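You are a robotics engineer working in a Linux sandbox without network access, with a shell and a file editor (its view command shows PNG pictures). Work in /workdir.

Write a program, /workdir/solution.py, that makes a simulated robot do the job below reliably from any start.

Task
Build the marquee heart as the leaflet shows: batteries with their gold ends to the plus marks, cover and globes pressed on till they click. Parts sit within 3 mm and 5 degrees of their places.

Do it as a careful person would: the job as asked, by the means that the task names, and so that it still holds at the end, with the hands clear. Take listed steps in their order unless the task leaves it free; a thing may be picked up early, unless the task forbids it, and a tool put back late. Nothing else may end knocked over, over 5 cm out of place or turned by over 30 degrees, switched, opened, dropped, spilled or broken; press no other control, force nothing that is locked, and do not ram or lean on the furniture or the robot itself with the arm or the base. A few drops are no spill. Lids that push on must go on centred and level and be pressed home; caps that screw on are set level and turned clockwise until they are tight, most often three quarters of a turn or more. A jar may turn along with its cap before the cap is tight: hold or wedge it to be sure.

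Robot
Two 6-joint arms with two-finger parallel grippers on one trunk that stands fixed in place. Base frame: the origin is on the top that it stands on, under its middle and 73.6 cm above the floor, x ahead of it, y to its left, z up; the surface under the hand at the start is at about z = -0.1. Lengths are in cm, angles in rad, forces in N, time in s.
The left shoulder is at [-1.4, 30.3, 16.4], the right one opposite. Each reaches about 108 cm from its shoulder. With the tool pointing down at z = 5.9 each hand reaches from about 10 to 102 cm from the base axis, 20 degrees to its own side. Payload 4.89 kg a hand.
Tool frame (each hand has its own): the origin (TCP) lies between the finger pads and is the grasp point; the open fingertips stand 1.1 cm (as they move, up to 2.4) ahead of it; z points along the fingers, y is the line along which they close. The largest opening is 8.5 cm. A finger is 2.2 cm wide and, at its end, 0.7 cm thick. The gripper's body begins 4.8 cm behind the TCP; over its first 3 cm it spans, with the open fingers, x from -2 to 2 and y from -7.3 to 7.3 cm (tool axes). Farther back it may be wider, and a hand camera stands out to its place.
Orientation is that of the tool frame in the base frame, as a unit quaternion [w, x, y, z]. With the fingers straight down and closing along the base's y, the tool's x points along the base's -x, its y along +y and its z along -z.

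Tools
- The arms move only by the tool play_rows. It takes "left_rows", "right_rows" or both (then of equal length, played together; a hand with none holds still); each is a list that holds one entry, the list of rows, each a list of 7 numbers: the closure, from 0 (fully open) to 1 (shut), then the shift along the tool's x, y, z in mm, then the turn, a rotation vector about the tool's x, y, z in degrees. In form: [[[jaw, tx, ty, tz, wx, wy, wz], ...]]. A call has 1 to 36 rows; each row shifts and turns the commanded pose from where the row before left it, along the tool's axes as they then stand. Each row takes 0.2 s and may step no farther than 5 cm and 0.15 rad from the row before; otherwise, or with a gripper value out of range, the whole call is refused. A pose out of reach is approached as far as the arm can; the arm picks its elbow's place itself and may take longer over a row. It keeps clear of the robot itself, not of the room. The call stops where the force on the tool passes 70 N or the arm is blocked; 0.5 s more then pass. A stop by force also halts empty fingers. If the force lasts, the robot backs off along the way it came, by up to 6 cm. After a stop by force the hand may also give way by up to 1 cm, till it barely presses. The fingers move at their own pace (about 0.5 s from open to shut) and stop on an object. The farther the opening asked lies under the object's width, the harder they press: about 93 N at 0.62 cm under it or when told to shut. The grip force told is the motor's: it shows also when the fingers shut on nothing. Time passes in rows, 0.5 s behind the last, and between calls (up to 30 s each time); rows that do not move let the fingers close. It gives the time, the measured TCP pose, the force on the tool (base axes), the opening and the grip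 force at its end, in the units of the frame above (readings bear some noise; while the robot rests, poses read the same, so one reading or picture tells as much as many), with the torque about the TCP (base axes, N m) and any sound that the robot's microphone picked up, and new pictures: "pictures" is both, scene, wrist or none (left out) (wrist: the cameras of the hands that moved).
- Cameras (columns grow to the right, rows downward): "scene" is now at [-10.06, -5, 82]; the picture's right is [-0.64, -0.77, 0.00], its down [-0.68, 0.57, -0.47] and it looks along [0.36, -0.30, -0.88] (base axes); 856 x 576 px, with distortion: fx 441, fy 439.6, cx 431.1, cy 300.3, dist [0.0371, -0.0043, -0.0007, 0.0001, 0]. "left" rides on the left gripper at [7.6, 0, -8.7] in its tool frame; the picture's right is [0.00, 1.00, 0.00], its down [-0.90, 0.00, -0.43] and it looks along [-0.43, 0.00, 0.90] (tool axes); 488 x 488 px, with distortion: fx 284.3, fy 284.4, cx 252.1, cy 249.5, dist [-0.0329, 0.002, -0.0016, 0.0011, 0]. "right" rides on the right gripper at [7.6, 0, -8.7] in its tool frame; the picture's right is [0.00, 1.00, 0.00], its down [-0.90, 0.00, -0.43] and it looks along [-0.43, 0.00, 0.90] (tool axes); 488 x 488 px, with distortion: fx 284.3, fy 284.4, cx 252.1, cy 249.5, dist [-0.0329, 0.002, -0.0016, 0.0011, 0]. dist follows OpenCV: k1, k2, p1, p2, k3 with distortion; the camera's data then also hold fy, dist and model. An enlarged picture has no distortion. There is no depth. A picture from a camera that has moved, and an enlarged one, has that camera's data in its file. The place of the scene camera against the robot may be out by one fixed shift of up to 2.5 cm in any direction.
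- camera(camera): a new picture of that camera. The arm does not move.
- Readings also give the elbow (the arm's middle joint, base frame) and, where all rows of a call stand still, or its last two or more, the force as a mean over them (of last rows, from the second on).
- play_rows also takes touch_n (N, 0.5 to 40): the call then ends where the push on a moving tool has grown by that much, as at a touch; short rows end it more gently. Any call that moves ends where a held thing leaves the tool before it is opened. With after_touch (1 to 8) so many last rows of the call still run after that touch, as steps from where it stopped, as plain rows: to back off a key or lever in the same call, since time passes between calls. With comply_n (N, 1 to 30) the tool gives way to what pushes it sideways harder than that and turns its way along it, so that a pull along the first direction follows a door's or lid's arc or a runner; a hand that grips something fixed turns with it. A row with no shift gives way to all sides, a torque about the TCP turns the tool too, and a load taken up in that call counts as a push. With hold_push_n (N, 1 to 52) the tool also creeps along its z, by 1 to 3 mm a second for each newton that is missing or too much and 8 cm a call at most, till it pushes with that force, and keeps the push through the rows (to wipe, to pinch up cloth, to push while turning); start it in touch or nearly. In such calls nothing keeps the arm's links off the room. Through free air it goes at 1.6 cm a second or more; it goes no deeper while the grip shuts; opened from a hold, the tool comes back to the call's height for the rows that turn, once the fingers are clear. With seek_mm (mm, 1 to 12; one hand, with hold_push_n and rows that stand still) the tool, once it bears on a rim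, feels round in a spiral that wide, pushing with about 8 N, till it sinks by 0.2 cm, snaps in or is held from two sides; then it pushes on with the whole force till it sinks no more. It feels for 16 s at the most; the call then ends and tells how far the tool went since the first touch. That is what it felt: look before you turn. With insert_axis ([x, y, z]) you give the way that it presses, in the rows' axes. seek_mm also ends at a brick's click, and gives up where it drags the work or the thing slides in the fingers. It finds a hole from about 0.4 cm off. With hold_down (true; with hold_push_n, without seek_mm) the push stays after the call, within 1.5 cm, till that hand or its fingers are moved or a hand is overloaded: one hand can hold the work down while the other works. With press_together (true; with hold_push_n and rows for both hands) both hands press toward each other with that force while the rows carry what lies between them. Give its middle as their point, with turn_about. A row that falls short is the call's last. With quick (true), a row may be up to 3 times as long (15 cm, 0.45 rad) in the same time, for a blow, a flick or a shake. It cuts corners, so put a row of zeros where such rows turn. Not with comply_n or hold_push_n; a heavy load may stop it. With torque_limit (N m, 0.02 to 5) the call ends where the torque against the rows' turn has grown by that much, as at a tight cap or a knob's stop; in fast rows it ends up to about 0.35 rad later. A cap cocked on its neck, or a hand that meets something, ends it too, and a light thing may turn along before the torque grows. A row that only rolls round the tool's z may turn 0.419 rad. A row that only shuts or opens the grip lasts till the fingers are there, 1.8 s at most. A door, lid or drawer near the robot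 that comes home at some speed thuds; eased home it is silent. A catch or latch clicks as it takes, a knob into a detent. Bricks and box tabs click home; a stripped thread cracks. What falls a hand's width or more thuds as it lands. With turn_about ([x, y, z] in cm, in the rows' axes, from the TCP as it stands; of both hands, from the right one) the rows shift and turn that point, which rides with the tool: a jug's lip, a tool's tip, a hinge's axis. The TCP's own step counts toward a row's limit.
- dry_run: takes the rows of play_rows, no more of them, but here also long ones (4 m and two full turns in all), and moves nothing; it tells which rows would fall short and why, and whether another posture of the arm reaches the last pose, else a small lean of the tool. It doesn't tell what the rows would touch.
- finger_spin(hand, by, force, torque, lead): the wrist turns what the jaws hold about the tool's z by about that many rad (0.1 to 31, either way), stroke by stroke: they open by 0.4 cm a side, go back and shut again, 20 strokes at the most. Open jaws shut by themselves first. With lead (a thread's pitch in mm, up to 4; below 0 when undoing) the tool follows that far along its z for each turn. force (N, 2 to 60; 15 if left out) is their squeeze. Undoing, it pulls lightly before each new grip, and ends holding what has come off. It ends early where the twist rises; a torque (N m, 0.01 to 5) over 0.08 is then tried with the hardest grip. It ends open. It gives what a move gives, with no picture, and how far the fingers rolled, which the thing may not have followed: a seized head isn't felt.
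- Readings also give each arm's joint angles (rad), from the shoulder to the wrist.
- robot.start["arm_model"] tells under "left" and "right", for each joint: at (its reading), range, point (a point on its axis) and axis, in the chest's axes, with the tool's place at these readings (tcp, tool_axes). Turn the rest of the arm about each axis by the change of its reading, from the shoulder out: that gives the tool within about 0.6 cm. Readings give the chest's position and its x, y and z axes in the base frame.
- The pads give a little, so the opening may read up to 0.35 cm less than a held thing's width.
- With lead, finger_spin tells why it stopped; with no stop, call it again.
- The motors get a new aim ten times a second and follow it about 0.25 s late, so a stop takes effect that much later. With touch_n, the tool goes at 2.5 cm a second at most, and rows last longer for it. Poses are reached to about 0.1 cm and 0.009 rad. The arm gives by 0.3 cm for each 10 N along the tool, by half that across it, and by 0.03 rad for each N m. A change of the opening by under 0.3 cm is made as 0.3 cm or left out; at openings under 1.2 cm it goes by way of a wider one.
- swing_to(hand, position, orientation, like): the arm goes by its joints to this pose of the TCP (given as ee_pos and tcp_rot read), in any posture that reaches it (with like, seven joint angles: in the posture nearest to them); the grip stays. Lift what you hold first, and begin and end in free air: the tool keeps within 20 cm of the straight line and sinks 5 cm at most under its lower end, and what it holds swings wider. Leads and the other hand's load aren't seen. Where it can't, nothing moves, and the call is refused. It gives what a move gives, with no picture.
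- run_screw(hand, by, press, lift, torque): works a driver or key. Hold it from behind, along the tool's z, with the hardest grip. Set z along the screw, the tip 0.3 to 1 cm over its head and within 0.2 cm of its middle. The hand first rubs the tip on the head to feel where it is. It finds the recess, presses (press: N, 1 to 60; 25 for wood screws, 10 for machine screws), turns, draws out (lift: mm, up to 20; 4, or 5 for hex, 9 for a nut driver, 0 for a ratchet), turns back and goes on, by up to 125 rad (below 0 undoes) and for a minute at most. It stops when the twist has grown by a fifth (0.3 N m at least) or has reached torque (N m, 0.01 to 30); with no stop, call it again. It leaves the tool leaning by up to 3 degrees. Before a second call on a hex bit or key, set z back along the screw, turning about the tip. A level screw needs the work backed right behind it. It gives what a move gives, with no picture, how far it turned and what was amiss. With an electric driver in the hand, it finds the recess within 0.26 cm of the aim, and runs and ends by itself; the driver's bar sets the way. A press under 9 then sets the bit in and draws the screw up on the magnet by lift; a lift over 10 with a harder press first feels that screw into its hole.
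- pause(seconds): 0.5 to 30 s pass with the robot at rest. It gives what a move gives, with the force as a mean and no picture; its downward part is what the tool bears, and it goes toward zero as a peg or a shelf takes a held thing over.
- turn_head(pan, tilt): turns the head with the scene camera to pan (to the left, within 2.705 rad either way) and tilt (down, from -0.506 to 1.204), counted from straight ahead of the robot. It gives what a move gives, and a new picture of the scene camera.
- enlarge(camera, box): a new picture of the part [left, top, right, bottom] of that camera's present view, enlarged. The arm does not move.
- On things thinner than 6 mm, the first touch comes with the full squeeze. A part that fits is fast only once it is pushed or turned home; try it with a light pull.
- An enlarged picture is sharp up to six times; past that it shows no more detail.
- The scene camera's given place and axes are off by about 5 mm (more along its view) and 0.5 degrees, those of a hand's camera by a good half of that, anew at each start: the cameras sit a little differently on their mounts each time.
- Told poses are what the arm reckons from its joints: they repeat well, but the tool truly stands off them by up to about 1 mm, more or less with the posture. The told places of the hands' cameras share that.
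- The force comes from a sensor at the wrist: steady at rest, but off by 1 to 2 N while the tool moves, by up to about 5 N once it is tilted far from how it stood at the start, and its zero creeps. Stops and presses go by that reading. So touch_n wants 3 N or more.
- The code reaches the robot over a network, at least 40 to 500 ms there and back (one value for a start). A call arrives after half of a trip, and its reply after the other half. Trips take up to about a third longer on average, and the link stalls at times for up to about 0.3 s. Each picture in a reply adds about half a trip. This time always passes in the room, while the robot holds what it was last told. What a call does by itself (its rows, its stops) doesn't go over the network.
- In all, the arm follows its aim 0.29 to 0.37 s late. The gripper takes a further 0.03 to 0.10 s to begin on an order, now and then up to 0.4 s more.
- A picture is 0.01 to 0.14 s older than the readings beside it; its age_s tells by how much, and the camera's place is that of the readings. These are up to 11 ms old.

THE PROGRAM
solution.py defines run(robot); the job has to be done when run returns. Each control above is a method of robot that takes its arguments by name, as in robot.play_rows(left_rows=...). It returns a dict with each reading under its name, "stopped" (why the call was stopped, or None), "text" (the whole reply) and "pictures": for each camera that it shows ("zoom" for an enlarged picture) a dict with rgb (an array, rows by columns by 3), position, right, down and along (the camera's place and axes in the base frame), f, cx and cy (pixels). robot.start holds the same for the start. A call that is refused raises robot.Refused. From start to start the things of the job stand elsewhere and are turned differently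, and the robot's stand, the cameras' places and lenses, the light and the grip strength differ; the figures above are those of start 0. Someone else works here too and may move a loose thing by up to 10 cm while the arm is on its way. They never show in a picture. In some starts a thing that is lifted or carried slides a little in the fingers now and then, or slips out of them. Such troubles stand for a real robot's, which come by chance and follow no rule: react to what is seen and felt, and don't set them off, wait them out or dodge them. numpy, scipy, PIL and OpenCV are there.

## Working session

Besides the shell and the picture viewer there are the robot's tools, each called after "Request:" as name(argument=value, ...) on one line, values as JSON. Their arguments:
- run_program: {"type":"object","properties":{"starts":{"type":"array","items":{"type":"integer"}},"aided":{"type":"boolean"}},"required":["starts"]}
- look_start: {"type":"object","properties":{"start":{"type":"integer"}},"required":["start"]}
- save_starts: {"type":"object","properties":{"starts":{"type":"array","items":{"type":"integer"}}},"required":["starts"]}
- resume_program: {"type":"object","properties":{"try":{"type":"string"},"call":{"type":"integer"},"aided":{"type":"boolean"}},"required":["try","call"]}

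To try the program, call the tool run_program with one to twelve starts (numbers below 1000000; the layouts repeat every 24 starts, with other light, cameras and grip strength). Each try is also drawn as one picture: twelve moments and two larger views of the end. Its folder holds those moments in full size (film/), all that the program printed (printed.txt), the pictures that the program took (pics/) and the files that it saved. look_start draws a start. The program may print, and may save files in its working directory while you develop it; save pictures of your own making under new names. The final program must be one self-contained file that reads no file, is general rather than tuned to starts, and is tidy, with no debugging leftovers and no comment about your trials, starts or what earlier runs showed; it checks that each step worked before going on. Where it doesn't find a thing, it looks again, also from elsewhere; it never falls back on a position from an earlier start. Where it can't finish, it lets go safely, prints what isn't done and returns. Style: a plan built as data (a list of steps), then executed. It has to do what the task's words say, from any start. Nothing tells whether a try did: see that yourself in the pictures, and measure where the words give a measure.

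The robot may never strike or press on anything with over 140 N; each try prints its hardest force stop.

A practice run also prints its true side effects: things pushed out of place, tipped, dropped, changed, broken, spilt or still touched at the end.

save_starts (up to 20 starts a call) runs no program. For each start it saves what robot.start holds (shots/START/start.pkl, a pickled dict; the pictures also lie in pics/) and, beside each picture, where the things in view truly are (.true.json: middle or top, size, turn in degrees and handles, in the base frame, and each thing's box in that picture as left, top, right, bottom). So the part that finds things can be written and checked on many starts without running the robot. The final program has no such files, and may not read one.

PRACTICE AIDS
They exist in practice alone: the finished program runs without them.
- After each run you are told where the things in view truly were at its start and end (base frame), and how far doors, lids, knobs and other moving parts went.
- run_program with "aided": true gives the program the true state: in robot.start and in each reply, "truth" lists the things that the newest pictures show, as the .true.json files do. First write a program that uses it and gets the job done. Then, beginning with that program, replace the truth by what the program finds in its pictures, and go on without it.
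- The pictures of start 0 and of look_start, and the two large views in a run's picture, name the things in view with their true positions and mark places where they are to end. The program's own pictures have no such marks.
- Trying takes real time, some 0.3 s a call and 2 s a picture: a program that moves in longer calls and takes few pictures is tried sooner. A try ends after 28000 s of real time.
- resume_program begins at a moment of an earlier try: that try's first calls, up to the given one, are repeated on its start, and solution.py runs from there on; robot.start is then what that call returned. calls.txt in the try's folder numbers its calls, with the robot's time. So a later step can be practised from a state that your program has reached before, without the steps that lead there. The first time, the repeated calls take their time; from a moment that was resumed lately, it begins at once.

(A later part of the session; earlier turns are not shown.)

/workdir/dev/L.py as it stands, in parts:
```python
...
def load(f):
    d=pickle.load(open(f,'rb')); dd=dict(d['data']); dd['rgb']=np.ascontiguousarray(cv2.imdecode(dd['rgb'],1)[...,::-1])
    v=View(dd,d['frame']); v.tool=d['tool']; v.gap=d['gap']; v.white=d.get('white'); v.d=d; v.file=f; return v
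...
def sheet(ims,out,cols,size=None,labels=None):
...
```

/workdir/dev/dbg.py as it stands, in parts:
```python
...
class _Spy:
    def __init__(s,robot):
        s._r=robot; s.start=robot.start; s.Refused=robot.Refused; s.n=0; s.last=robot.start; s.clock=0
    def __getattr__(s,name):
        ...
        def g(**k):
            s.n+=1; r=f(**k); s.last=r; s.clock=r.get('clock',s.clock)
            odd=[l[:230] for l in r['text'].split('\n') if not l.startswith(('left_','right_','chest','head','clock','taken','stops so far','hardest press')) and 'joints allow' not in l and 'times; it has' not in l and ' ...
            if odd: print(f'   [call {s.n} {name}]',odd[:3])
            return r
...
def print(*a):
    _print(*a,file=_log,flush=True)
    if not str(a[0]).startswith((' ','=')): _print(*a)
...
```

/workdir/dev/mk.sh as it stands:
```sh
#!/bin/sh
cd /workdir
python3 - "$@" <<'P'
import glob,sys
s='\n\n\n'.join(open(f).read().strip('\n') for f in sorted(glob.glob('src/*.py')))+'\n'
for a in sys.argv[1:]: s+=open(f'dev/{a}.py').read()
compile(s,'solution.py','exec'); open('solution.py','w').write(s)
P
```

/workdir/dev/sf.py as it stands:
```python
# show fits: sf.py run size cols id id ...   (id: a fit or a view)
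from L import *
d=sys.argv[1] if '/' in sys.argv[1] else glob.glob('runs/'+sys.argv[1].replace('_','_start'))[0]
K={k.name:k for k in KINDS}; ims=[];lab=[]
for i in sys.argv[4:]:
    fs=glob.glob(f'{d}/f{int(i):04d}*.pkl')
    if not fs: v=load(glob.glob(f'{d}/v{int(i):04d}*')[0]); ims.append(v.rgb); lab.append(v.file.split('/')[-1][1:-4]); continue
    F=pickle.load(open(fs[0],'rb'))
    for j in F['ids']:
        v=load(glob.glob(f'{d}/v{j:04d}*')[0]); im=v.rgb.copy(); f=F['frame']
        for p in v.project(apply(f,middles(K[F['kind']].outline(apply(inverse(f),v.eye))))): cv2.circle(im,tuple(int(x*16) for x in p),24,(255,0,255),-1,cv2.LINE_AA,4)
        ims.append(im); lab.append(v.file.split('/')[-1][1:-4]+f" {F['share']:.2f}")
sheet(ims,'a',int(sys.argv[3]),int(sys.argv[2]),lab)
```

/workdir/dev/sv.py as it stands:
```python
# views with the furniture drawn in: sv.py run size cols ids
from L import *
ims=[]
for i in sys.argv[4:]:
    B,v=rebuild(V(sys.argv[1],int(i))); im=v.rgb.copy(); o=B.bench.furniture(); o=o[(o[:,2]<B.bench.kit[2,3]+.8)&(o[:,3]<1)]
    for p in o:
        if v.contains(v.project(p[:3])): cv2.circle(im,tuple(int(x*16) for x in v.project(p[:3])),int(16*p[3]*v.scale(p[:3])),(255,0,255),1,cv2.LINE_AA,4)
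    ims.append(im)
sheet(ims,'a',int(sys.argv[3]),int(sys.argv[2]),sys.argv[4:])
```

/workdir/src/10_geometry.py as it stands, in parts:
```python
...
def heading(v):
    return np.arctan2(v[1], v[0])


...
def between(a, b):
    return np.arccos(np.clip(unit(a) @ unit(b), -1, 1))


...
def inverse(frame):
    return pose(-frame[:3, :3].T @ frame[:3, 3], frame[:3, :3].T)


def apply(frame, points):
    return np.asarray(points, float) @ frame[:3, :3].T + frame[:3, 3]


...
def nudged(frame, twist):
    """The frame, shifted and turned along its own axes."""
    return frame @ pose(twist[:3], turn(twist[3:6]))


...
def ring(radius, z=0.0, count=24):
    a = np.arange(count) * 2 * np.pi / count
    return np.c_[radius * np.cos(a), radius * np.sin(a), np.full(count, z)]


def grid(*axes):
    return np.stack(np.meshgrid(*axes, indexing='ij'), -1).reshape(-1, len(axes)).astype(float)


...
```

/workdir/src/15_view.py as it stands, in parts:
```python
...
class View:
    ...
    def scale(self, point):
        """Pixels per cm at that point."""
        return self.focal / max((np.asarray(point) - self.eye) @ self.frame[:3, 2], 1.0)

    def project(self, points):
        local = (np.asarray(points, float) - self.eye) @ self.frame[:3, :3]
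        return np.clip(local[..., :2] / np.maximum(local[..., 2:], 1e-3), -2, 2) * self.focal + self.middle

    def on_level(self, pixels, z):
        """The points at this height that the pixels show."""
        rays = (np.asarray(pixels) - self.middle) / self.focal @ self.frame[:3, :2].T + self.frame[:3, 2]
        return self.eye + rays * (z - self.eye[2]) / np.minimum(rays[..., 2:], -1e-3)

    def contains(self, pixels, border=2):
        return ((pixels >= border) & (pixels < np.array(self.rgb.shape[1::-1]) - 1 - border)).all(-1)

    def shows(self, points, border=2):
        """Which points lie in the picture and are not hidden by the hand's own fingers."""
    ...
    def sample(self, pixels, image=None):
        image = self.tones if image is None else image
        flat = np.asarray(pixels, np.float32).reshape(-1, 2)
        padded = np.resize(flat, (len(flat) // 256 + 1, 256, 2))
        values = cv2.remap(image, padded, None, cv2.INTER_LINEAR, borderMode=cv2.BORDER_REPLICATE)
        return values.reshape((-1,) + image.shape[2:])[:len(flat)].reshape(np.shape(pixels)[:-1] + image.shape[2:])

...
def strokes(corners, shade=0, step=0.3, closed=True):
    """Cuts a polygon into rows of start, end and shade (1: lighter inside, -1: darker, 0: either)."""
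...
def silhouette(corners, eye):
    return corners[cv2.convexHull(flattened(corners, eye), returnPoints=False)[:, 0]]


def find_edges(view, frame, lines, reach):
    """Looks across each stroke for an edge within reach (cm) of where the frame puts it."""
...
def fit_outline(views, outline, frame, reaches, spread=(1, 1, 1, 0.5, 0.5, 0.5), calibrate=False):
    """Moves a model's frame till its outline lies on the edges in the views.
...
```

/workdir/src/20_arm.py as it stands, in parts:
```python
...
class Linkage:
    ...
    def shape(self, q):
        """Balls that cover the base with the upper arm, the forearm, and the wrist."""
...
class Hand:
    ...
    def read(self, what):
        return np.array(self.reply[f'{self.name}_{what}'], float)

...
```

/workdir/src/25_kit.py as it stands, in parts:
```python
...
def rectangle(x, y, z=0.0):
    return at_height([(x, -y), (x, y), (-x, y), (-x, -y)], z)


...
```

```bash
cd /workdir; head -c 2500 runs/016_start40/printed.txt; echo; head -5 runs/016_start40/calls.txt; sed -n '300,312p' runs/016_start40/calls.txt; ls runs/016_start40 runs/016_start40/film; dev/mk.sh dbg
```

```text
start [0. 0. 0.] F [0.3 0.6 0.2] M [-0.09  0.06  0.05] rot [0. 0. 0.] gap 8.53  stopped in row 11 (left hand): the force on the tool changed by as much as was asked; the commanded pose now lies on the row's line, as far along as the tool got
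(0, 0, 0.5) [-0.05  0.    0.48] F [ 0.3  0.4 -0.7] M [-0.05  0.04  0.03] rot [ 0.   -0.11  0.  ] gap 0.0  
(0, 0, -0.5) [-0.01  0.    0.03] F [ 0.1  0.5 -0.3] M [-0.06 -0.01  0.07] rot [ 0.   -0.11  0.  ] gap 0.0  
(0, 0, -0.25) [ 0.    0.   -0.27] F [0.1 0.3 0. ] M [-0.03  0.01  0.06] rot [ 0.   -0.11  0.  ] gap 0.0  
(0, 0, -0.25) [ 0.02 -0.01 -0.47] F [-0.2  0.5  0. ] M [-0.09 -0.01  0.06] rot [ 0.   -0.11  0.  ] gap 0.0  
(0, 0, -0.25) [ 0.01  0.   -0.75] F [0.4 0.2 0.3] M [-0.03  0.05  0.06] rot [ 0.   -0.11  0.  ] gap 0.0  
(0, 0, -0.25) [-0.02 -0.01 -0.99] F [0.2 0.3 0. ] M [-0.05  0.02  0.06] rot [ 0.   -0.11  0.  ] gap 0.0  
(0, 0, -0.25) [-0.01 -0.01 -1.25] F [0.  0.1 0.5] M [-0.01 -0.01  0.06] rot [ 0.   -0.11  0.  ] gap 0.0  
(0, 0, -0.25) [-0.01 -0.01 -1.46] F [-0.1  0.7  0.6] M [-0.1  -0.04  0.06] rot [ 0.   -0.11  0.  ] gap 0.0  
(0, 0, -0.25) [ 0.01 -0.01 -1.73] F [-0.1  0.3  0.3] M [-0.05 -0.03  0.05] rot [ 0.   -0.11  0.  ] gap 0.0  
(0, 0, -0.25) [ 0.   -0.02 -1.97] F [-0.2 -0.1  0.4] M [-0.02 -0.03  0.04] rot [ 0.   -0.11  0.  ] gap 0.0  
(0, 0, -0.25) [-0.01 -0.01 -2.28] F [0.1 0.4 0.5] M [-0.05 -0.01  0.05] rot [ 0.   -0.11  0.  ] gap 0.0  
(0, 0, -0.25) [ 0.01 -0.02 -2.47] F [0.1 0.4 0.6] M [-0.06  0.01  0.04] rot [ 0.   -0.11  0.  ] gap 0.0  
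(0, 0, -0.25) [-0.01 -0.02 -2.75] F [0.1 0.6 0.6] M [-0.08  0.    0.04] rot [ 0.   -0.11  0.  ] gap 0.0  
(0, 0, -0.25) [ 0.    0.   -2.97] F [0.1 0.4 0.9] M [-0.06  0.01  0.06] rot [ 0.   -0.11  0.  ] gap 0.0  
(0, 0, -0.25) [-0.01 -0.01 -3.27] F [0.3 0.2 0.2] M [-0.02  0.05  0.04] rot [ 0.   -0.11  0.  ] gap 0.0  
(0, 0, -0.25) [ 0.01 -0.01 -3.48] F [0.3 0.1 0. ] M [0.   0.04 0.05] rot [ 0.   -0.11  0.  ] gap 0.0  
(0, 0, -0.25) [ 0.03  0.   -3.75] F [0.  0.5 0.1] M [-0.08 -0.01  0.04] rot [ 0.   -0.11  0.  ] gap 0.0  
(0, 0, -0.25) [ 0.01 -0.02 -3.99] F [0.3 0.4 0.4] M [-0.06  0.02  0.03] rot [ 0.   -0.11  0.  ] gap 0.0  
(0, 0, -0.25) [ 0.    0.01 -4.27] F [0.4 0.4 0.3] M [-0.08  0.04  0.05] rot [ 0.   -0.11  0.  ] gap 0.0  
(0, 0, -0.25) [ 0.   -0.01 -4.48] F [0.2 0.5 0.2] M [-0.08  0.03  0.05] rot [ 0.   -0.11  0.  ] gap 0.0  
(0, 0, -0.25) [ 0.01 -0.02 -4.76] F [0.3 0.4 0.3] M [-0.08  0.03  0.05] rot [ 0.   -0.11  0.  ] gap 0.0  
(0, 0, -0.25) [ 0.  
1 1.8 s play_rows
2 3.0 s play_rows
3 6.2 s play_rows
4 9.6 s play_rows
5 9.7 s enlarge
300 406.3 s enlarge
301 406.5 s enlarge
302 408.4 s play_rows
303 408.5 s enlarge
304 408.7 s enlarge
305 410.4 s play_rows
306 412.8 s play_rows
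307 414.4 s play_rows
308 417.3 s play_rows
309 418.9 s play_rows
310 419.0 s enlarge
311 420.1 s play_rows
312 421.1 s play_rows
runs/016_start40:
calls.txt
film
film.png
pics
printed.txt
solution.py
x1.png

runs/016_start40/film:
00_0s.png
01_167s.png
02_602s.png
03_1122s.png
04_2087s.png
05_2843s.png
06_3492s.png
07_4757s.png
08_6477s.png
09_7956s.png
10_9281s.png
11_10594s.png
```

```bash
cd /workdir
python3 - <<'E'
s=open('dev/dbg.py').read()
s=s.replace("            s.n+=1; r=f(**k)","            if s.n>=s.limit: raise SystemExit('call limit')\n            s.n+=1; r=f(**k)").replace("s.n=0; s.last","s.n=0; s.limit=1900; s.last")
open('dev/dbg.py','w').write(s)
E
cat > dev/x_base.py <<'E'
import numpy as np, cv2
from scipy.spatial.transform import Rotation
np.set_printoptions(precision=2,suppress=True,linewidth=170)
class X:
    def __init__(s,robot,h,jaw=1.0):
        s.h=h; s.r=robot; s.rep=robot.start; s.p0=np.array(s.rep[h+'_ee_pos']); s.R=Rotation.from_quat(np.roll(s.rep[h+'_tcp_rot'],-1)).as_matrix(); s.jaw=jaw; s.snap=False; s.n=0; s.calls=0
        s.show('start')
    def show(s,tag):
        r=s.rep; H=s.h; R=Rotation.from_quat(np.roll(r[H+'_tcp_rot'],-1)).as_matrix()
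        h=[l for l in r['text'].split('\n') if l.startswith('heard')]; s.snap|=bool(h)
        print(tag,np.array(r[H+'_ee_pos'])-s.p0,'F',np.array(r[H+'_force']),'M',np.array(r[H+'_moment']),'rot',np.degrees(Rotation.from_matrix(R@s.R.T).as_rotvec()),'gap',r[H+'_finger_gap'],h or '',(r['stopped'] or '')[:150])
    def go(s,*ds,**k):
        s.calls+=1
        if s.calls>60: raise SystemExit('call limit')
        s.rep=s.r.play_rows(**{s.h+'_rows':[[[s.jaw,*(10*s.R.T@np.array(d,float)).tolist(),0,0,0] for d in ds]]},**k); s.show(str(ds[0])+(str(k) if k else ''))
    def pic(s,box=(190,230,320,360)):
        s.n+=1; cv2.imwrite(f'x{s.n}.png',s.r.enlarge(camera=s.h,box=list(box))['pictures']['zoom']['rgb'][...,::-1])
    @property
    def F(s): return s.rep[s.h+'_force'][2]
E
cat dev/x_base.py > solution.py; cat >> solution.py <<'E'
def run(robot):
    x=X(robot,'left'); x.go((0,0,.5)); x.pic(); x.go((0,0,-.5))
    for _ in range(8):
        if x.F<42 and not x.snap: x.go((0,0,-.25))
    x.pic()
    for a in (.1,.2,.35):
        for d in ((a,0,0),(-a,a,0),(-a,-a,0),(a,-a,0),(0,a,0)):
            if not x.snap: x.go(d)
    x.pic()
    x.go((0,0,2))
    x.pic()
E
```

```text
(no output)
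```

Request:
resume_program(try="015_start40", call=308)

```text
start 40: the program ran to its end; ended at 437 s after 23 calls; force stops 0; side effects: none; picture: runs/017_start40/film.png
truly, at the start (base frame, cm): heart face middle [36.8, 33.1, 2.7], turned -88.0 degrees; battery middle [23.4, -17.1, 1.4], turned 139.0 degrees; battery middle [51.5, -0.2, 1.4], turned -108.0 degrees; battery cover middle [27.8, -30.0, 1.2], turned 164.0 degrees; bulb globe middle [52.0, -32.7, 1.7], turned 73.0 degrees; bulb globe middle [51.8, -7.1, 1.7], turned 2.0 degrees; bulb globe middle [43.7, -14.0, 1.7], turned -6.0 degrees; bulb globe middle [36.2, -20.9, 1.7], turned 20.0 degrees; bulb globe middle [35.2, -14.5, 1.7], turned 22.0 degrees; bulb globe middle [47.5, -33.4, 2.0], turned -88.0 degrees; bulb globe middle [53.7, -42.0, 0.8], turned 34.0 degrees; bulb globe middle [35.3, -34.4, 1.7], turned -73.0 degrees; bulb globe middle [52.0, -28.0, 1.7], turned 98.0 degrees; bulb globe middle [51.4, -15.2, 1.7], turned -69.0 degrees; marquee heart leaflet middle [64.5, 4.5, 13.1], turned -87.0 degrees; heart shell middle [37.6, 4.6, 3.1], turned -88.0 degrees
truly, at the end (base frame, cm): heart face middle [37.9, 4.6, 5.5], turned -88.0 degrees; battery middle [37.2, 4.6, 2.2], turned -88.0 degrees; bulb globe middle [52.0, -32.7, 1.8], turned 73.0 degrees; bulb globe middle [51.8, -7.1, 1.8], turned 2.0 degrees; bulb globe middle [34.3, 8.5, 5.9], turned -71.0 degrees; bulb globe middle [36.0, -29.6, 1.7], turned -140.0 degrees; bulb globe middle [34.6, 0.4, 5.9], turned -121.0 degrees; bulb globe middle [47.6, -33.4, 2.0], turned -88.0 degrees; bulb globe middle [53.7, -42.0, 0.8], turned 34.0 degrees; bulb globe middle [35.3, -34.4, 1.8], turned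 -73.0 degrees; bulb globe middle [52.0, -28.0, 1.8], turned 98.0 degrees; bulb globe middle [51.4, -15.3, 1.8], turned -69.0 degrees; heart shell middle [37.7, 4.6, 3.1], turned -88.0 degrees; project board middle [37.4, 4.6, 0.9], turned -88.0 degrees; marquee heart leaflet middle [64.5, 4.5, 13.1], turned -87.0 degrees
start [0. 0. 0.] F [ 0.3 -0.2  1.1] M [0.01 0.02 0.04] rot [0. 0. 0.] gap 0.0  stopped in row 11 (left hand): the force on the tool changed by as much as was asked; the commanded pose now lies on the row's line, as far along as t
(0, 0, 0.5) [-0.01  0.01  0.54] F [ 0.1 -0.7 -1.1] M [0.08 0.   0.04] rot [0. 0. 0.] gap 0.0  
(0, 0, -0.5) [-0.01  0.    0.02] F [ 0.6 -0.3  0.7] M [0.03 0.08 0.03] rot [0. 0. 0.] gap 0.0  
(0, 0, -0.25) [ 0.   -0.01  0.01] F [-0.5  0.3  5.2] M [0.03 0.08 0.04] rot [0. 0. 0.] gap 0.0  
(0, 0, -0.25) [ 0.01 -0.03 -0.02] F [-2.1  1.2 13.4] M [0.1  0.12 0.03] rot [0. 0. 0.] gap 0.0  
(0, 0, -0.25) [ 0.02 -0.04 -0.03] F [-3.3  2.3 18.4] M [0.1  0.15 0.04] rot [0. 0. 0.] gap 0.0  
(0, 0, -0.25) [ 0.08  0.02 -0.05] F [-3.7  1.3 23.4] M [0.1  0.17 0.03] rot [-0.16 -0.17 -0.  ] gap 0.0  
(0, 0, -0.25) [ 0.12 -0.09 -0.09] F [-2.5  2.6 29.4] M [0.08 0.14 0.04] rot [-0.07 -0.41 -0.08] gap 0.0  
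(0, 0, -0.25) [ 0.17 -0.1  -0.12] F [-4.3  2.9 35.8] M [0.07 0.23 0.04] rot [-0.24 -0.25 -0.08] gap 0.0  
(0, 0, -0.25) [ 0.16 -0.1  -0.12] F [-4.2  3.6 41.4] M [0.1  0.21 0.04] rot [-0.15 -0.49 -0.08] gap 0.0  
(0, 0, -0.25) [ 0.16 -0.11 -0.13] F [-5.7  4.6 48.6] M [0.19 0.25 0.04] rot [-0.15 -0.49 -0.08] gap 0.0  
(0.1, 0, 0) [ 0.17 -0.11 -0.13] F [-8.1  5.  49.6] M [0.15 0.3  0.04] rot [-0.24 -0.25 -0.08] gap 0.0  
(-0.1, 0.1, 0) [ 0.17 -0.09 -0.13] F [-6.   2.6 48.5] M [0.04 0.25 0.05] rot [-0.4  -0.41 -0.16] gap 0.0  
(-0.1, -0.1, 0) [ 0.15 -0.12 -0.13] F [-3.7  3.9 48.3] M [0.17 0.18 0.06] rot [-0.15 -0.65 -0.  ] gap 0.0  
(0.1, -0.1, 0) [ 0.16 -0.14 -0.13] F [-7.7  7.6 49.6] M [0.2  0.28 0.03] rot [ 0.01 -0.32  0.  ] gap 0.0  
(0, 0.1, 0) [ 0.18 -0.11 -0.14] F [-8.1  5.6 49.7] M [0.12 0.27 0.05] rot [-0.08 -0.24 -0.  ] gap 0.0  
(0.2, 0, 0) [ 0.2  -0.1  -0.14] F [-10.8   5.1  50.2] M [0.15 0.34 0.06] rot [-0.16 -0.17 -0.16] gap 0.0  
(-0.2, 0.2, 0) [ 0.2  -0.05 -0.16] F [-6.7  0.3 48.2] M [0.04 0.19 0.03] rot [-0.48 -0.5  -0.16] gap 0.0  
(-0.2, -0.2, 0) [ 0.04 -0.05 -0.19] F [-4.4  4.6 46.9] M [0.16 0.17 0.04] rot [-0.15 -0.65 -0.  ] gap 0.0 ['heard: snap'] 
(0, 0, 2) [-0.15  0.04 -0.07] F [ 1.1 -0.7  0. ] M [0.08 0.14 0.04] rot [0. 0. 0.] gap 0.0
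```

```bash
cd /workdir && dev/mk.sh dbg
ls runs/015_start32/v00[0-4]* | tr '\n' ' '; python3 - <<'E'
import json,glob
for s in (0,8,16,22,7):
    for f in glob.glob(f'/workdir/shots/{s}/pics/*scene.true.json'):
        d=json.load(open(f)); d=d if isinstance(d,list) else d.get('things',d)
        for t in d:
            if 'board' in t['name'] or 'shell' in t['name']: print(s,{k:v for k,v in t.items() if k!='box'})
E
python3 dev/sv.py 015_32 488 3 $(ls runs/015_start32/v00[0-4]*survey* | sed 's/.*\/v0*//;s/_.*//' | head -6)
```

```text
runs/015_start32/v0005_find_shell.pkl runs/015_start32/v0007_find_leaflet.pkl runs/015_start32/v0011_calibrate.pkl runs/015_start32/v0013_calibrate.pkl runs/015_start32/v0016_calibrate.pkl runs/015_start32/v0019_calibrate.pkl runs/015_start32/v0022_calibrate.pkl runs/015_start32/v0025_calibrate.pkl runs/015_start32/v0027_survey.pkl runs/015_start32/v0029_survey.pkl runs/015_start32/v0031_survey.pkl runs/015_start32/v0033_survey.pkl runs/015_start32/v0035_survey.pkl runs/015_start32/v0037_survey.pkl runs/015_start32/v0039_study.pkl runs/015_start32/v0040_study.pkl runs/015_start32/v0042_study.pkl runs/015_start32/v0045_pick.pkl 16 {'name': 'heart shell', 'centre': [37.6, 4.7, 3.1], 'size': [24.0, 21.6, 4.8], 'yaw': -88.0, 'tilt': 0, 'foot_top_z': [0.7, 5.5]}
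22 {'name': 'heart shell', 'centre': [33.3, -41.4, 3.2], 'size': [24.0, 21.6, 4.8], 'yaw': -93.0, 'tilt': 0, 'foot_top_z': [0.8, 5.6]}
```

View /workdir/pics/a.png

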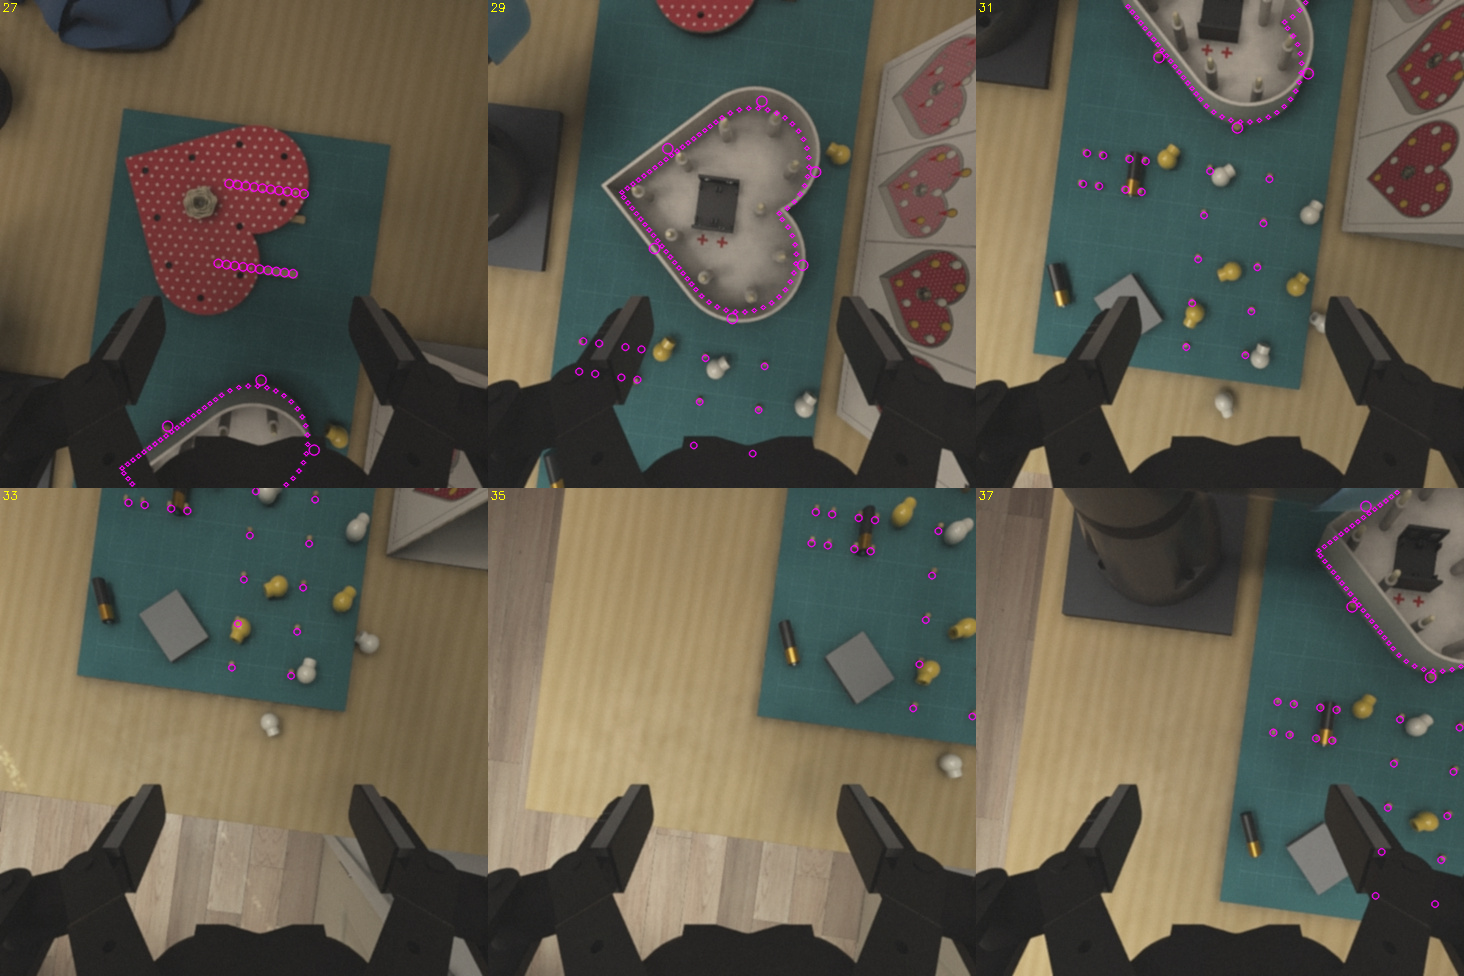

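```bash
cd /workdir && cat > dev/t.py <<'E'
from L import *
def outline(hx,hy):
    foot=np.vstack([rectangle(hx,hy),rectangle(hx,hy,-.9)])
    return lambda eye: strokes(silhouette(foot,eye),step=1.0)
out={}
for d in sorted(glob.glob('runs/01[345]_*')):
    fs=sorted(glob.glob(d+'/v00[0-5]*survey*'))[:6]; vs=[load(f) for f in fs]; kit=vs[0].d['kit']
    f,s=fit_outline(vs,outline(16,42),nudged(kit,(-1,0,0,0,0,0)),(1.5,1,.5,.3,.2),(1,1,.001,1e-4,1e-4,.03))
    # residual per side
    res={}
    for v in vs:
        e=find_edges(v,f,outline(16,42)(apply(inverse(f),v.eye)),.5)
        if e is None: continue
        p=np.array([apply(inverse(f),v.on_level(px,apply(f,q)[2])) for px,q in zip(e.pixels,e.points)])
        for a,b,ok in zip(p,e.points,e.found):
            k=0 if abs(abs(b[0])-16)<.01 else 1
            if ok: res.setdefault(('xy'[k],int(np.sign(b[k])),round(b[2],1)),[]).append(a[k])
    r=inverse(kit)@f
    print(d[5:],f'{s:.2f}',r[:2,3],f'{heading(r[:3,0])/DEG:.2f}',' '.join(f'{k[0]}{k[2]}:{np.median(x):.2f}' for k,x in sorted(res.items()) if len(x)>8))
    out[d]=f
pickle.dump(out,open('dev/boards.pkl','wb'))
E
python3 dev/t.py
```

```text
013_start0 0.92 [-0.96  0.11] 0.02 x-0.9:-15.93 x0.0:-15.93 x0.0:15.89 y-0.9:-41.95 y0.0:-42.02 y0.0:41.90
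013_start3 0.89 [-0.98  0.05] -0.01 x0.0:-15.92 x0.0:15.91 y-0.9:-41.83 y0.0:-42.05 y0.0:41.90
014_start25 0.85 [-0.85  0.19] 0.06 x-0.9:-15.87 x0.0:-15.96 x0.0:15.83 y-0.9:-41.98 y0.0:-41.92 y0.0:41.89
014_start30 0.90 [-0.96  0.06] -0.01 x0.0:-15.93 x0.0:15.95 y-0.9:-41.91 y0.0:-42.00 y0.0:41.87
014_start34 0.96 [-0.96  0.07] 0.06 x-0.9:-15.87 x0.0:-15.96 x0.0:15.79 y-0.9:-41.91 y0.0:-41.98 y0.0:41.78
014_start42 0.87 [-1.02  0.07] -0.04 x0.0:-15.84 x0.0:15.92 y-0.9:-41.95 y0.0:-41.96 y0.0:41.85
015_start26 0.97 [-0.99  0.1 ] 0.00 x-0.9:-15.94 x0.0:-15.90 x0.0:15.90 y-0.9:-41.96 y0.0:-41.96 y0.0:41.90
015_start28 0.91 [-0.99  0.1 ] 0.02 x-0.9:-15.99 x0.0:-15.87 x0.0:15.90 y-0.9:-41.99 y0.0:-42.01 y0.0:41.98
015_start29 0.95 [-0.96  0.07] 0.01 x-0.9:-15.91 x0.0:-15.92 x0.0:15.88 y-0.9:-41.94 y0.0:-41.99 y0.0:41.84
015_start31 0.93 [-0.96  0.08] 0.05 x-0.9:-15.95 x0.0:-15.91 x0.0:15.89 y-0.9:-41.96 y0.0:-41.97 y0.0:41.87
015_start32 0.98 [-1.01  0.13] 0.03 x-0.9:-15.91 x0.0:-15.91 x0.0:15.88 y-0.9:-41.88 y0.0:-41.96 y0.0:41.71
015_start33 0.92 [-1.03  0.12] -0.00 x-0.9:-15.92 x0.0:-15.90 x0.0:15.91 y-0.9:-41.93 y0.0:-41.99 y0.0:41.84
015_start39 0.93 [-0.97  0.12] 0.00 x-0.9:-15.91 x0.0:-15.92 x0.0:15.89 y-0.9:-41.92 y0.0:-41.98 y0.0:41.79
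015_start40 0.98 [-1.05  0.03] 0.01 x0.0:-15.89 x0.0:15.92 y-0.9:-41.95 y0.0:-41.96 y0.0:41.88
015_start46 0.99 [-1.01  0.1 ] -0.01 x-0.9:-16.00 x0.0:-15.90 x0.0:15.95 y-0.9:-42.02 y0.0:-42.02 y0.0:42.10
015_start58 0.97 [-1.   0.1] 0.04 x-0.9:-15.94 x0.0:-15.92 x0.0:15.91 y-0.9:-41.96 y0.0:-42.00 y0.0:41.85
```

```bash
cd /workdir && cat > dev/t.py <<'E'
from L import *
xs=np.arange(-16,12,.05); ys=np.arange(-15,-42,-.05)
ims=[]
for d in sorted(glob.glob('runs/01[345]_*')):
    vs=[load(f) for f in sorted(glob.glob(d+'/v*study*'))]; vs=[v for v in vs if v.focal<400 and v.eye[2]<30]
    if not vs: continue
    st=[]
    for v in vs[-14:]:
        P=apply(v.d['kit'],grid(xs,ys,[.2])); px=v.project(P)
        im=v.sample(px,v.rgb.astype(np.float32)); ok=v.contains(px)&(px[:,1]<.58*v.rgb.shape[0]); im[~ok]=np.nan
        st.append(im.reshape(len(xs),len(ys),3))
    m=np.nan_to_num(np.nanmedian(st,0)); m=m*(70/np.median(m[...,1][m[...,1]>0]))
    red=np.log(m[...,0]+10)-np.log(m[...,1]+10); lab,n=ndimage.label((red>-.15)&(m[...,1]>0))
    c=np.array([(xs[0]+.05*a,ys[0]-.05*b,np.sqrt(s/np.pi)*.05) for (a,b),s in zip(ndimage.center_of_mass(lab>0,lab,range(1,n+1)),ndimage.sum(lab>0,lab,range(1,n+1))) if 20<s<250])
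    print(d[5:],' '.join(f'({a:.1f},{b:.1f}|{r:.2f})' for a,b,r in c[c[:,0]>-2][:10]))
    ims.append(np.clip(m,0,255).astype(np.uint8))
sheet(ims[6:15],'a',3,460)
E
python3 dev/t.py 2>&1 | grep -v -i warn
```

```text
  m=np.nan_to_num(np.nanmedian(st,0)); m=m*(70/np.median(m[...,1][m[...,1]>0]))
013_start0 (-1.3,-41.9|0.38) (0.5,-38.3|0.43) (0.7,-22.6|0.35) (0.6,-27.8|0.32) (0.6,-33.0|0.33) (0.7,-17.4|0.36) (8.4,-42.0|0.26) (7.6,-38.4|0.43) (7.6,-33.2|0.42) (7.7,-28.0|0.39)
013_start3 (-0.9,-33.3|0.22) (-0.6,-38.3|0.25) (0.9,-38.4|0.41) (0.9,-27.9|0.35) (0.9,-33.2|0.36) (0.9,-22.8|0.34) (8.0,-17.5|0.41) (8.0,-22.7|0.36) (7.9,-27.9|0.35) (7.9,-38.3|0.35)
014_start25 (1.0,-27.9|0.35) (1.0,-17.4|0.39) (1.0,-22.6|0.36) (1.0,-33.0|0.35) (1.1,-38.3|0.36) (8.0,-17.4|0.40) (8.0,-27.8|0.37) (8.0,-22.6|0.39) (8.1,-32.9|0.41) (8.1,-38.2|0.41)
014_start30 (-1.7,-15.4|0.16) (1.2,-17.4|0.34) (1.3,-22.6|0.30) (1.4,-27.9|0.30) (1.4,-38.4|0.34) (9.8,-41.9|0.40) (8.3,-17.5|0.33) (8.3,-22.6|0.31) (8.4,-27.8|0.30) (8.5,-33.0|0.35)
014_start34 (1.1,-17.4|0.42) (1.1,-22.7|0.41) (1.1,-27.9|0.40) (1.1,-33.2|0.41) (1.1,-38.3|0.36) (8.1,-38.3|0.41) (8.1,-27.9|0.42) (8.1,-33.1|0.40)
014_start42 (1.0,-17.5|0.33) (1.0,-22.8|0.32) (1.0,-33.1|0.33) (1.0,-28.0|0.32) (1.0,-38.4|0.34) (8.0,-38.3|0.32) (8.0,-17.5|0.33) (8.0,-22.8|0.31) (8.0,-27.9|0.30) (8.0,-33.1|0.31)
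015_start26 (1.0,-17.4|0.40) (1.0,-22.6|0.36) (1.1,-33.0|0.41) (1.0,-38.3|0.33) (1.0,-27.8|0.34) (8.1,-22.6|0.40) (8.1,-27.9|0.39) (8.1,-33.1|0.38) (8.1,-17.4|0.41) (8.1,-38.3|0.34)
015_start28 (1.0,-17.5|0.41) (1.0,-22.6|0.37) (1.0,-27.8|0.35) (1.0,-33.1|0.33) (1.0,-38.4|0.34) (2.6,-42.0|0.19) (8.0,-38.3|0.36) (8.0,-22.6|0.39) (8.0,-17.4|0.43) (8.1,-27.8|0.38)
015_start29 (0.2,-38.4|0.37) (0.3,-33.1|0.36) (0.4,-27.9|0.37) (0.5,-22.7|0.34) (0.7,-17.5|0.34) (7.4,-33.4|0.36) (7.6,-22.8|0.34) (7.6,-28.1|0.31) (7.7,-17.6|0.32) (7.8,-38.5|0.40)
015_start31 (1.1,-17.4|0.40) (1.2,-22.6|0.39) (1.2,-27.8|0.39) (1.2,-33.0|0.38) (1.2,-38.2|0.36) (8.2,-17.3|0.40) (8.2,-22.5|0.38) (8.2,-27.8|0.40) (8.3,-33.0|0.38) (8.3,-38.2|0.36)
015_start32 (1.7,-41.9|0.31) (1.4,-38.2|0.43) (8.3,-27.6|0.44) (8.4,-32.9|0.42) (11.2,-42.0|0.15) (11.8,-28.9|0.44)
015_start33 (-0.0,-37.8|0.15) (0.7,-38.3|0.30) (0.8,-28.0|0.32) (0.9,-17.5|0.38) (0.9,-22.7|0.33) (1.0,-33.2|0.33) (7.7,-28.0|0.39) (7.9,-38.4|0.41) (7.8,-22.7|0.36) (7.9,-17.5|0.41)
015_start39 (0.9,-27.9|0.33) (0.9,-33.2|0.40) (0.9,-38.3|0.33) (0.9,-17.4|0.37) (0.9,-22.6|0.35) (7.9,-22.7|0.37) (7.9,-27.8|0.39) (7.9,-33.1|0.34) (7.9,-38.4|0.36) (7.9,-17.5|0.40)
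015_start40 (0.6,-33.1|0.35) (0.6,-38.3|0.35) (0.7,-27.9|0.35) (7.7,-33.2|0.33)
Traceback (most recent call last):
  File "/workdir/dev/t.py", line 15, in <module>
    print(d[5:],' '.join(f'({a:.1f},{b:.1f}|{r:.2f})' for a,b,r in c[c[:,0]>-2][:10]))
                                                                     ~^^^^^
IndexError: too many indices for array: array is 1-dimensional, but 2 were indexed
```

View /workdir/pics/a.png

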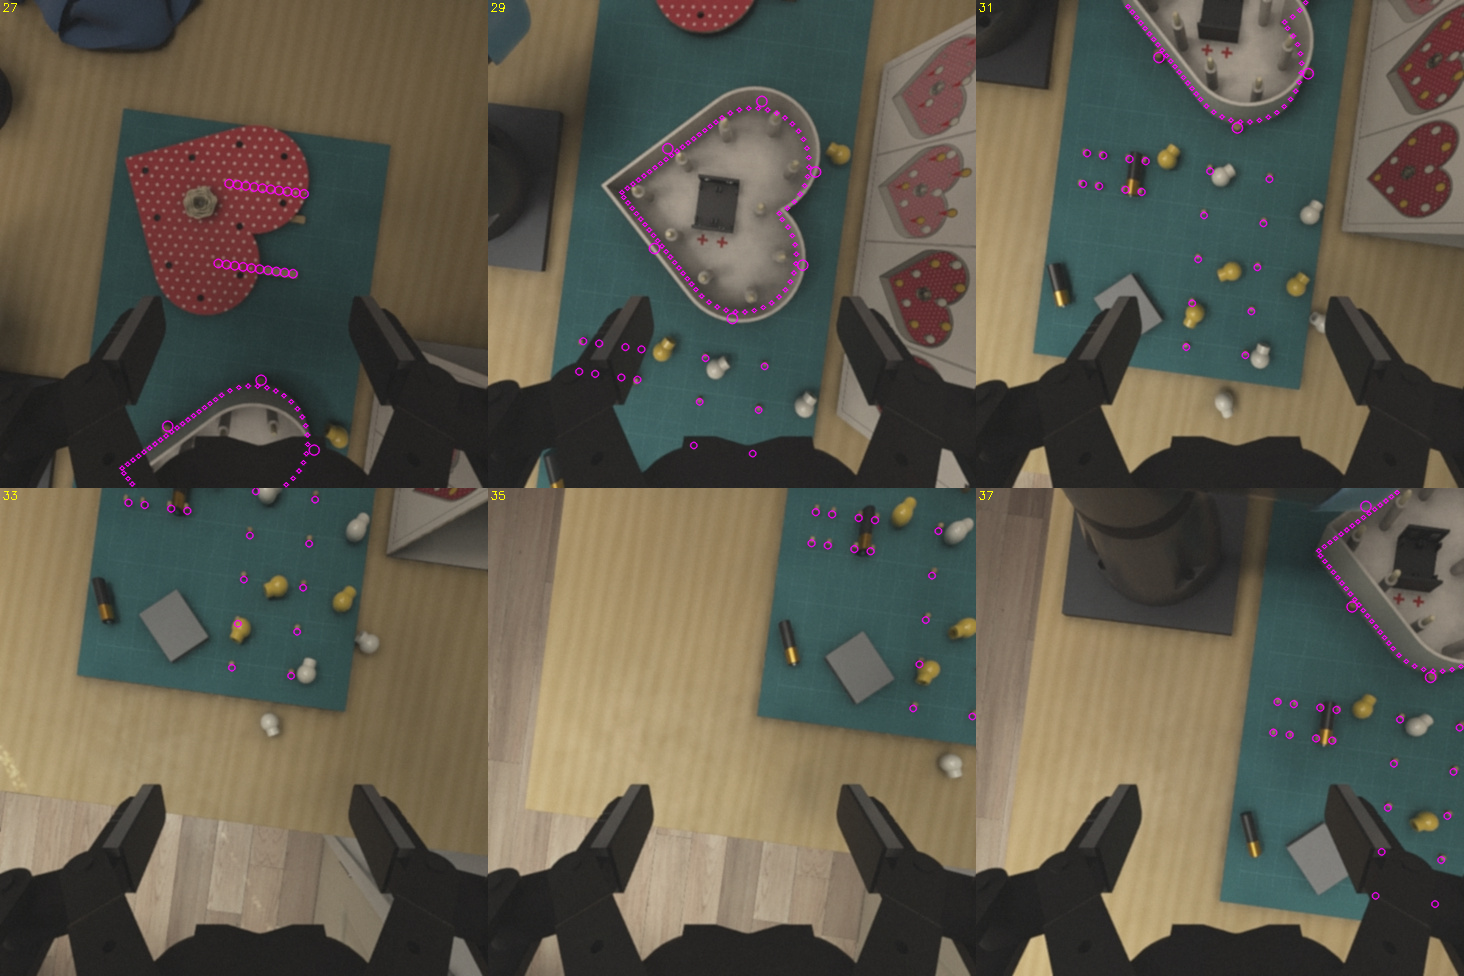

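```bash
cd /workdir && cat > dev/t.py <<'E'
from L import *
B=pickle.load(open('dev/boards.pkl','rb')); ims=[];lab=[]
def box(c,h,z): return np.vstack([rectangle(*h,0),rectangle(*h,z)])+(*c,0)
def peg(c,r,z): return np.vstack([ring(r,0),ring(r,z)])+(*c,0)
things=[(peg(c,.28,.6),'peg') for c in grid((1,8),-17.5-5.2*np.arange(5))]+[(box(c,(.2,.3),.8),'cr') for c in grid((-6.55,-8.45,-11.55,-13.45),(-17.7,-21.3))]
n={'peg':0,'cr':0}
for d in ['runs/015_start32','runs/015_start28','runs/015_start33','runs/015_start39','runs/014_start25','runs/015_start26']:
    kit=load(sorted(glob.glob(d+'/v*survey*'))[0]).d['kit']; m={'peg':0,'cr':0}
    for f in sorted(glob.glob(d+'/v*study*')+glob.glob(d+'/v*pick*')):
        v=load(f)
        if v.focal<500: continue
        for P,k in things:
            W=apply(kit,P); c=W.mean(0); el=between(v.eye-c,EZ)/DEG
            if v.shows(W,25).all() and el>24 and m[k]<3 and n[k]<12:
                s=v.scale(c); p=v.project(c); Z=200/(2.2*s); M=np.array([[Z,0,100-Z*p[0]],[0,Z,100-Z*p[1]]])
                im=cv2.warpAffine(v.rgb,M,(200,200),flags=cv2.INTER_CUBIC); im=np.clip(im*(110/np.median(im[...,1])),0,255).astype(np.uint8)
                for q in v.project(W): cv2.circle(im,tuple(int(x*16) for x in (q-p)*Z+100),16,(255,0,255),-1,cv2.LINE_AA,4)
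                ims.append(im); lab.append(f'{el:.0f} {P.mean(0)[:2].round(1)}'); m[k]+=1; n[k]+=1
sheet(ims,'a',6,None,lab)
E
python3 dev/t.py 2>&1 | grep -v -i warn
```

```text
(no output)
```

View /workdir/pics/a.png

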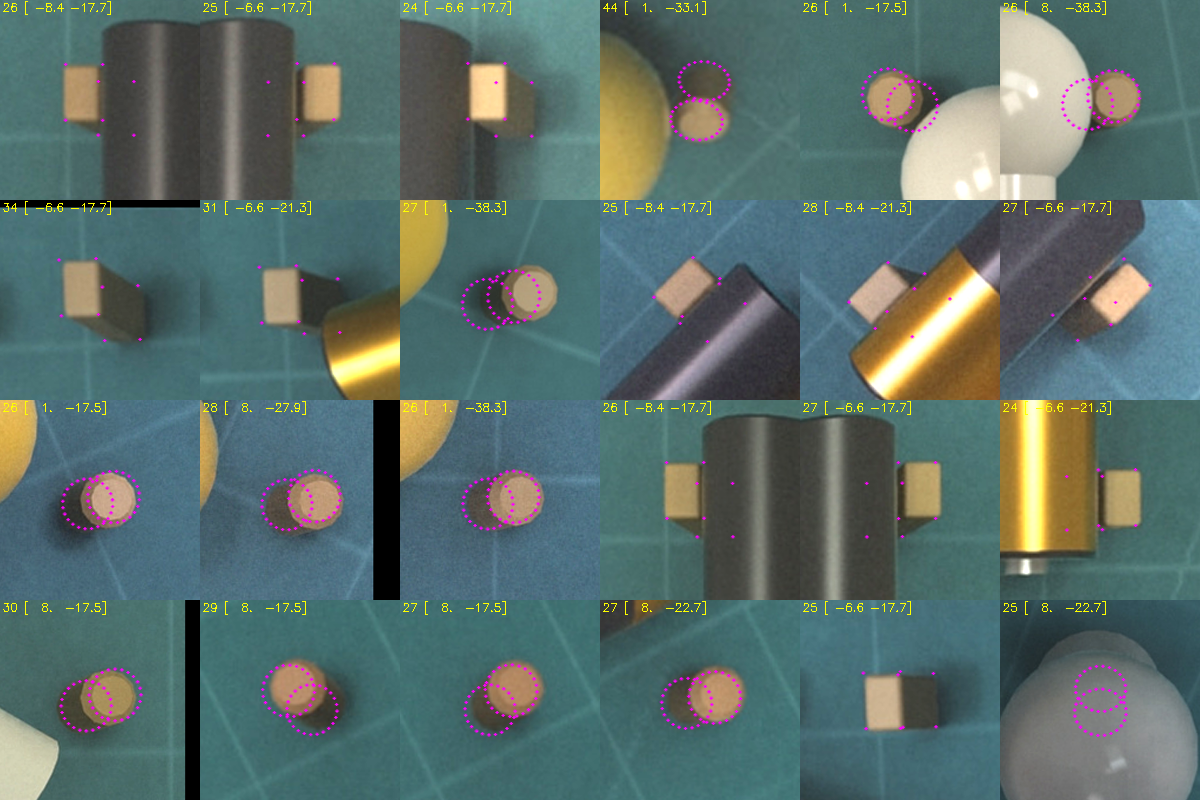

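```bash
cd /workdir && grep -A14 "white globe 5 call" runs/015_start40/log.txt | cut -c1-200; grep -E "study white" runs/015_start40/log.txt | tail -17 | cut -c1-70; echo; grep -A400 "white globe 4 call" runs/015_start32/log.txt | grep -E "study white|^[a-z]" | cut -c1-90 | head -30; python3 dev/sf.py 015_40 400 3 557 558
```

```text
== white globe 5 call 555 t 709 cpu 38
  558 study white globe 0.37 at [ 13.58 -47.67  -0.22] moved [ 0.03 -0.06  0.05] 36.4deg tilt 86
white globe 5: no white globe lies where one was seen
  616 survey y[-3, -25] y[-4, -31] w[-4, -58]? w[-30, -52]? w[13, -47]? w[26, -58]? w[4, -13]? y[8, -39] y[-5, -39] w[-6, -6]? y[-4, -34] y[12, -20] c[-39, -1]? w[-40, -36]? y[13, -12] w[-40, 29]? c[-
white globe 5: the right hand cannot look at the white globe
  622 follow_shell shell 1.00 [38.41  4.77  0.74] moved [ 0.    0.08 -0.01] [ 0.    0.   -0.08]
  628 study white globe 0.33 at [-40.29  28.9    1.99] moved [0.05 0.13 0.17] 54.1deg tilt 55
white globe 5: no white globe lies where one was seen
  643 study white globe 0.16 at [ 26.47 -58.02  -0.21] moved [ 0.   -0.01 -0.12] 41.5deg tilt 49
white globe 5: no white globe lies where one was seen
  653 study white globe 0.37 at [-30.38 -51.66   1.07] moved [ 0.    0.01 -0.07] 25.5deg tilt 54
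white globe 5: no white globe lies where one was seen
  663 study white globe 0.18 at [ -3.87 -57.6    0.53] moved [-0.04  0.    0.05] 10.8deg tilt 57
white globe 5: no white globe lies where one was seen
  721 survey y[-3, -26] y[-4, -31] w[-6, -6]? c[-39, -1]? w[-40, -37]? c[-28, -53]? w[21, -58]? w[-32, -51]? w[-33, -27]? w[33, -21]? w[13, -48] w[4, -13]? y[8, -39] y[-4, -34] y[-5, -39] w[-41, -3]? 
  210 study white globe 1.00 at [ -4.02 -18.74   1.04] moved [ 0.   -0
  271 study white globe 1.00 at [  4.64 -19.08   0.99] moved [0.   0.0
  362 study white globe 1.00 at [ 12.1  -33.22   0.98] moved [ 0.01 -0
  384 study white globe 1.00 at [-11.97 -10.     0.91] moved [-0.    0
  478 study white globe 1.00 at [ 12.34 -37.93   0.96] moved [-0.    0
  500 study white globe 1.00 at [-12.   -10.01   0.89] moved [-0.01  0
  558 study white globe 0.37 at [ 13.58 -47.67  -0.22] moved [ 0.03 -0
  628 study white globe 0.33 at [-40.29  28.9    1.99] moved [0.05 0.1
  643 study white globe 0.16 at [ 26.47 -58.02  -0.21] moved [ 0.   -0
  653 study white globe 0.37 at [-30.38 -51.66   1.07] moved [ 0.    0
  663 study white globe 0.18 at [ -3.87 -57.6    0.53] moved [-0.04  0
  730 study white globe 0.00 at [-32.96 -26.88   0.13] moved [0. 0. 0.
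  739 study white globe 0.20 at [ 20.37 -58.17  -0.56] moved [-0.12 -0
  804 study white globe 0.19 at [-44.87 -27.2    0.73] moved [0.45 0.1
  814 study white globe 0.17 at [-26.08 -36.19   1.64] moved [-0.05  0
  882 study white globe 0.38 at [-22.21  29.46  -0.78] moved [-0.22 -0

  510 study white globe 1.00 at [  2.62 -18.46   1.02] moved [0.01 0.01 0.02] 6.7deg tilt 
white globe 4: the fingers met something beside the white globe
  525 study white globe 1.00 at [ 10.03 -38.33   1.06] moved [ 0.   -0.    0.02] 9.9deg ti
white globe 4: the fingers met something beside the white globe
white globe 4: the right arm stopped short: out of reach
  592 study white globe 0.21 at [-43.92 -27.69  -0.02] moved [ 0.01 -0.05 -0.01] 9.0deg ti
white globe 4: no white globe lies where one was seen
  601 study white globe 1.00 at [  2.67 -18.5    1.08] moved [ 0.   -0.    0.03] 7.8deg ti
  638 study white globe 0.15 at [ -8.94 -57.28   0.08] moved [-0.13  0.16 -0.22] 35.2deg t
white globe 5: no white globe lies where one was seen
  646 study white globe 0.27 at [  9.3  -58.27   0.71] moved [ 0.01 -0.01 -0.  ] 26.6deg t
white globe 5: no white globe lies where one was seen
  654 study white globe 1.00 at [ 10.21 -38.26   1.09] moved [0.   0.   0.03] 9.6deg tilt 
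white globe 5: the fingers met something beside the white globe
  667 study white globe 0.12 at [ 26.63 -56.74   0.04] moved [ 0.02  0.06 -0.13] 52.9deg t
white globe 5: no white globe lies where one was seen
  727 study white globe 0.16 at [-38.31 -10.59   0.98] moved [-0.14  0.13 -0.31] 3.3deg ti
white globe 5: no white globe lies where one was seen
  737 study white globe 0.12 at [ -5.86 -57.59  -0.16] moved [ 0.08 -0.24 -0.73] 12.4deg t
white globe 5: no white globe lies where one was seen
  745 study white globe 0.14 at [ 11.87 -56.78   1.18] moved [-0.04 -0.03  0.14] 83.5deg t
white globe 5: no white globe lies where one was seen
  753 study white globe 0.15 at [-45.73 -47.76   0.49] moved [-0.01 -0.04  0.02] 2.3deg ti
white globe 5: no white globe lies where one was seen
  761 study white globe 0.16 at [ 30.07 -58.33   0.95] moved [-0.01  0.01 -0.05] 122.6deg 
white globe 5: no white globe lies where one was seen
  823 study white globe 0.24 at [-21.81   8.67   3.25] moved [0.01 0.08 0.31] 19.6deg tilt
white globe 5: no white globe lies where one was seen
  833 study white globe 0.18 at [  4.92 -58.22   0.13] moved [-0.1   0.05 -0.24] 10.3deg t
white globe 5: no white globe lies where one was seen
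```

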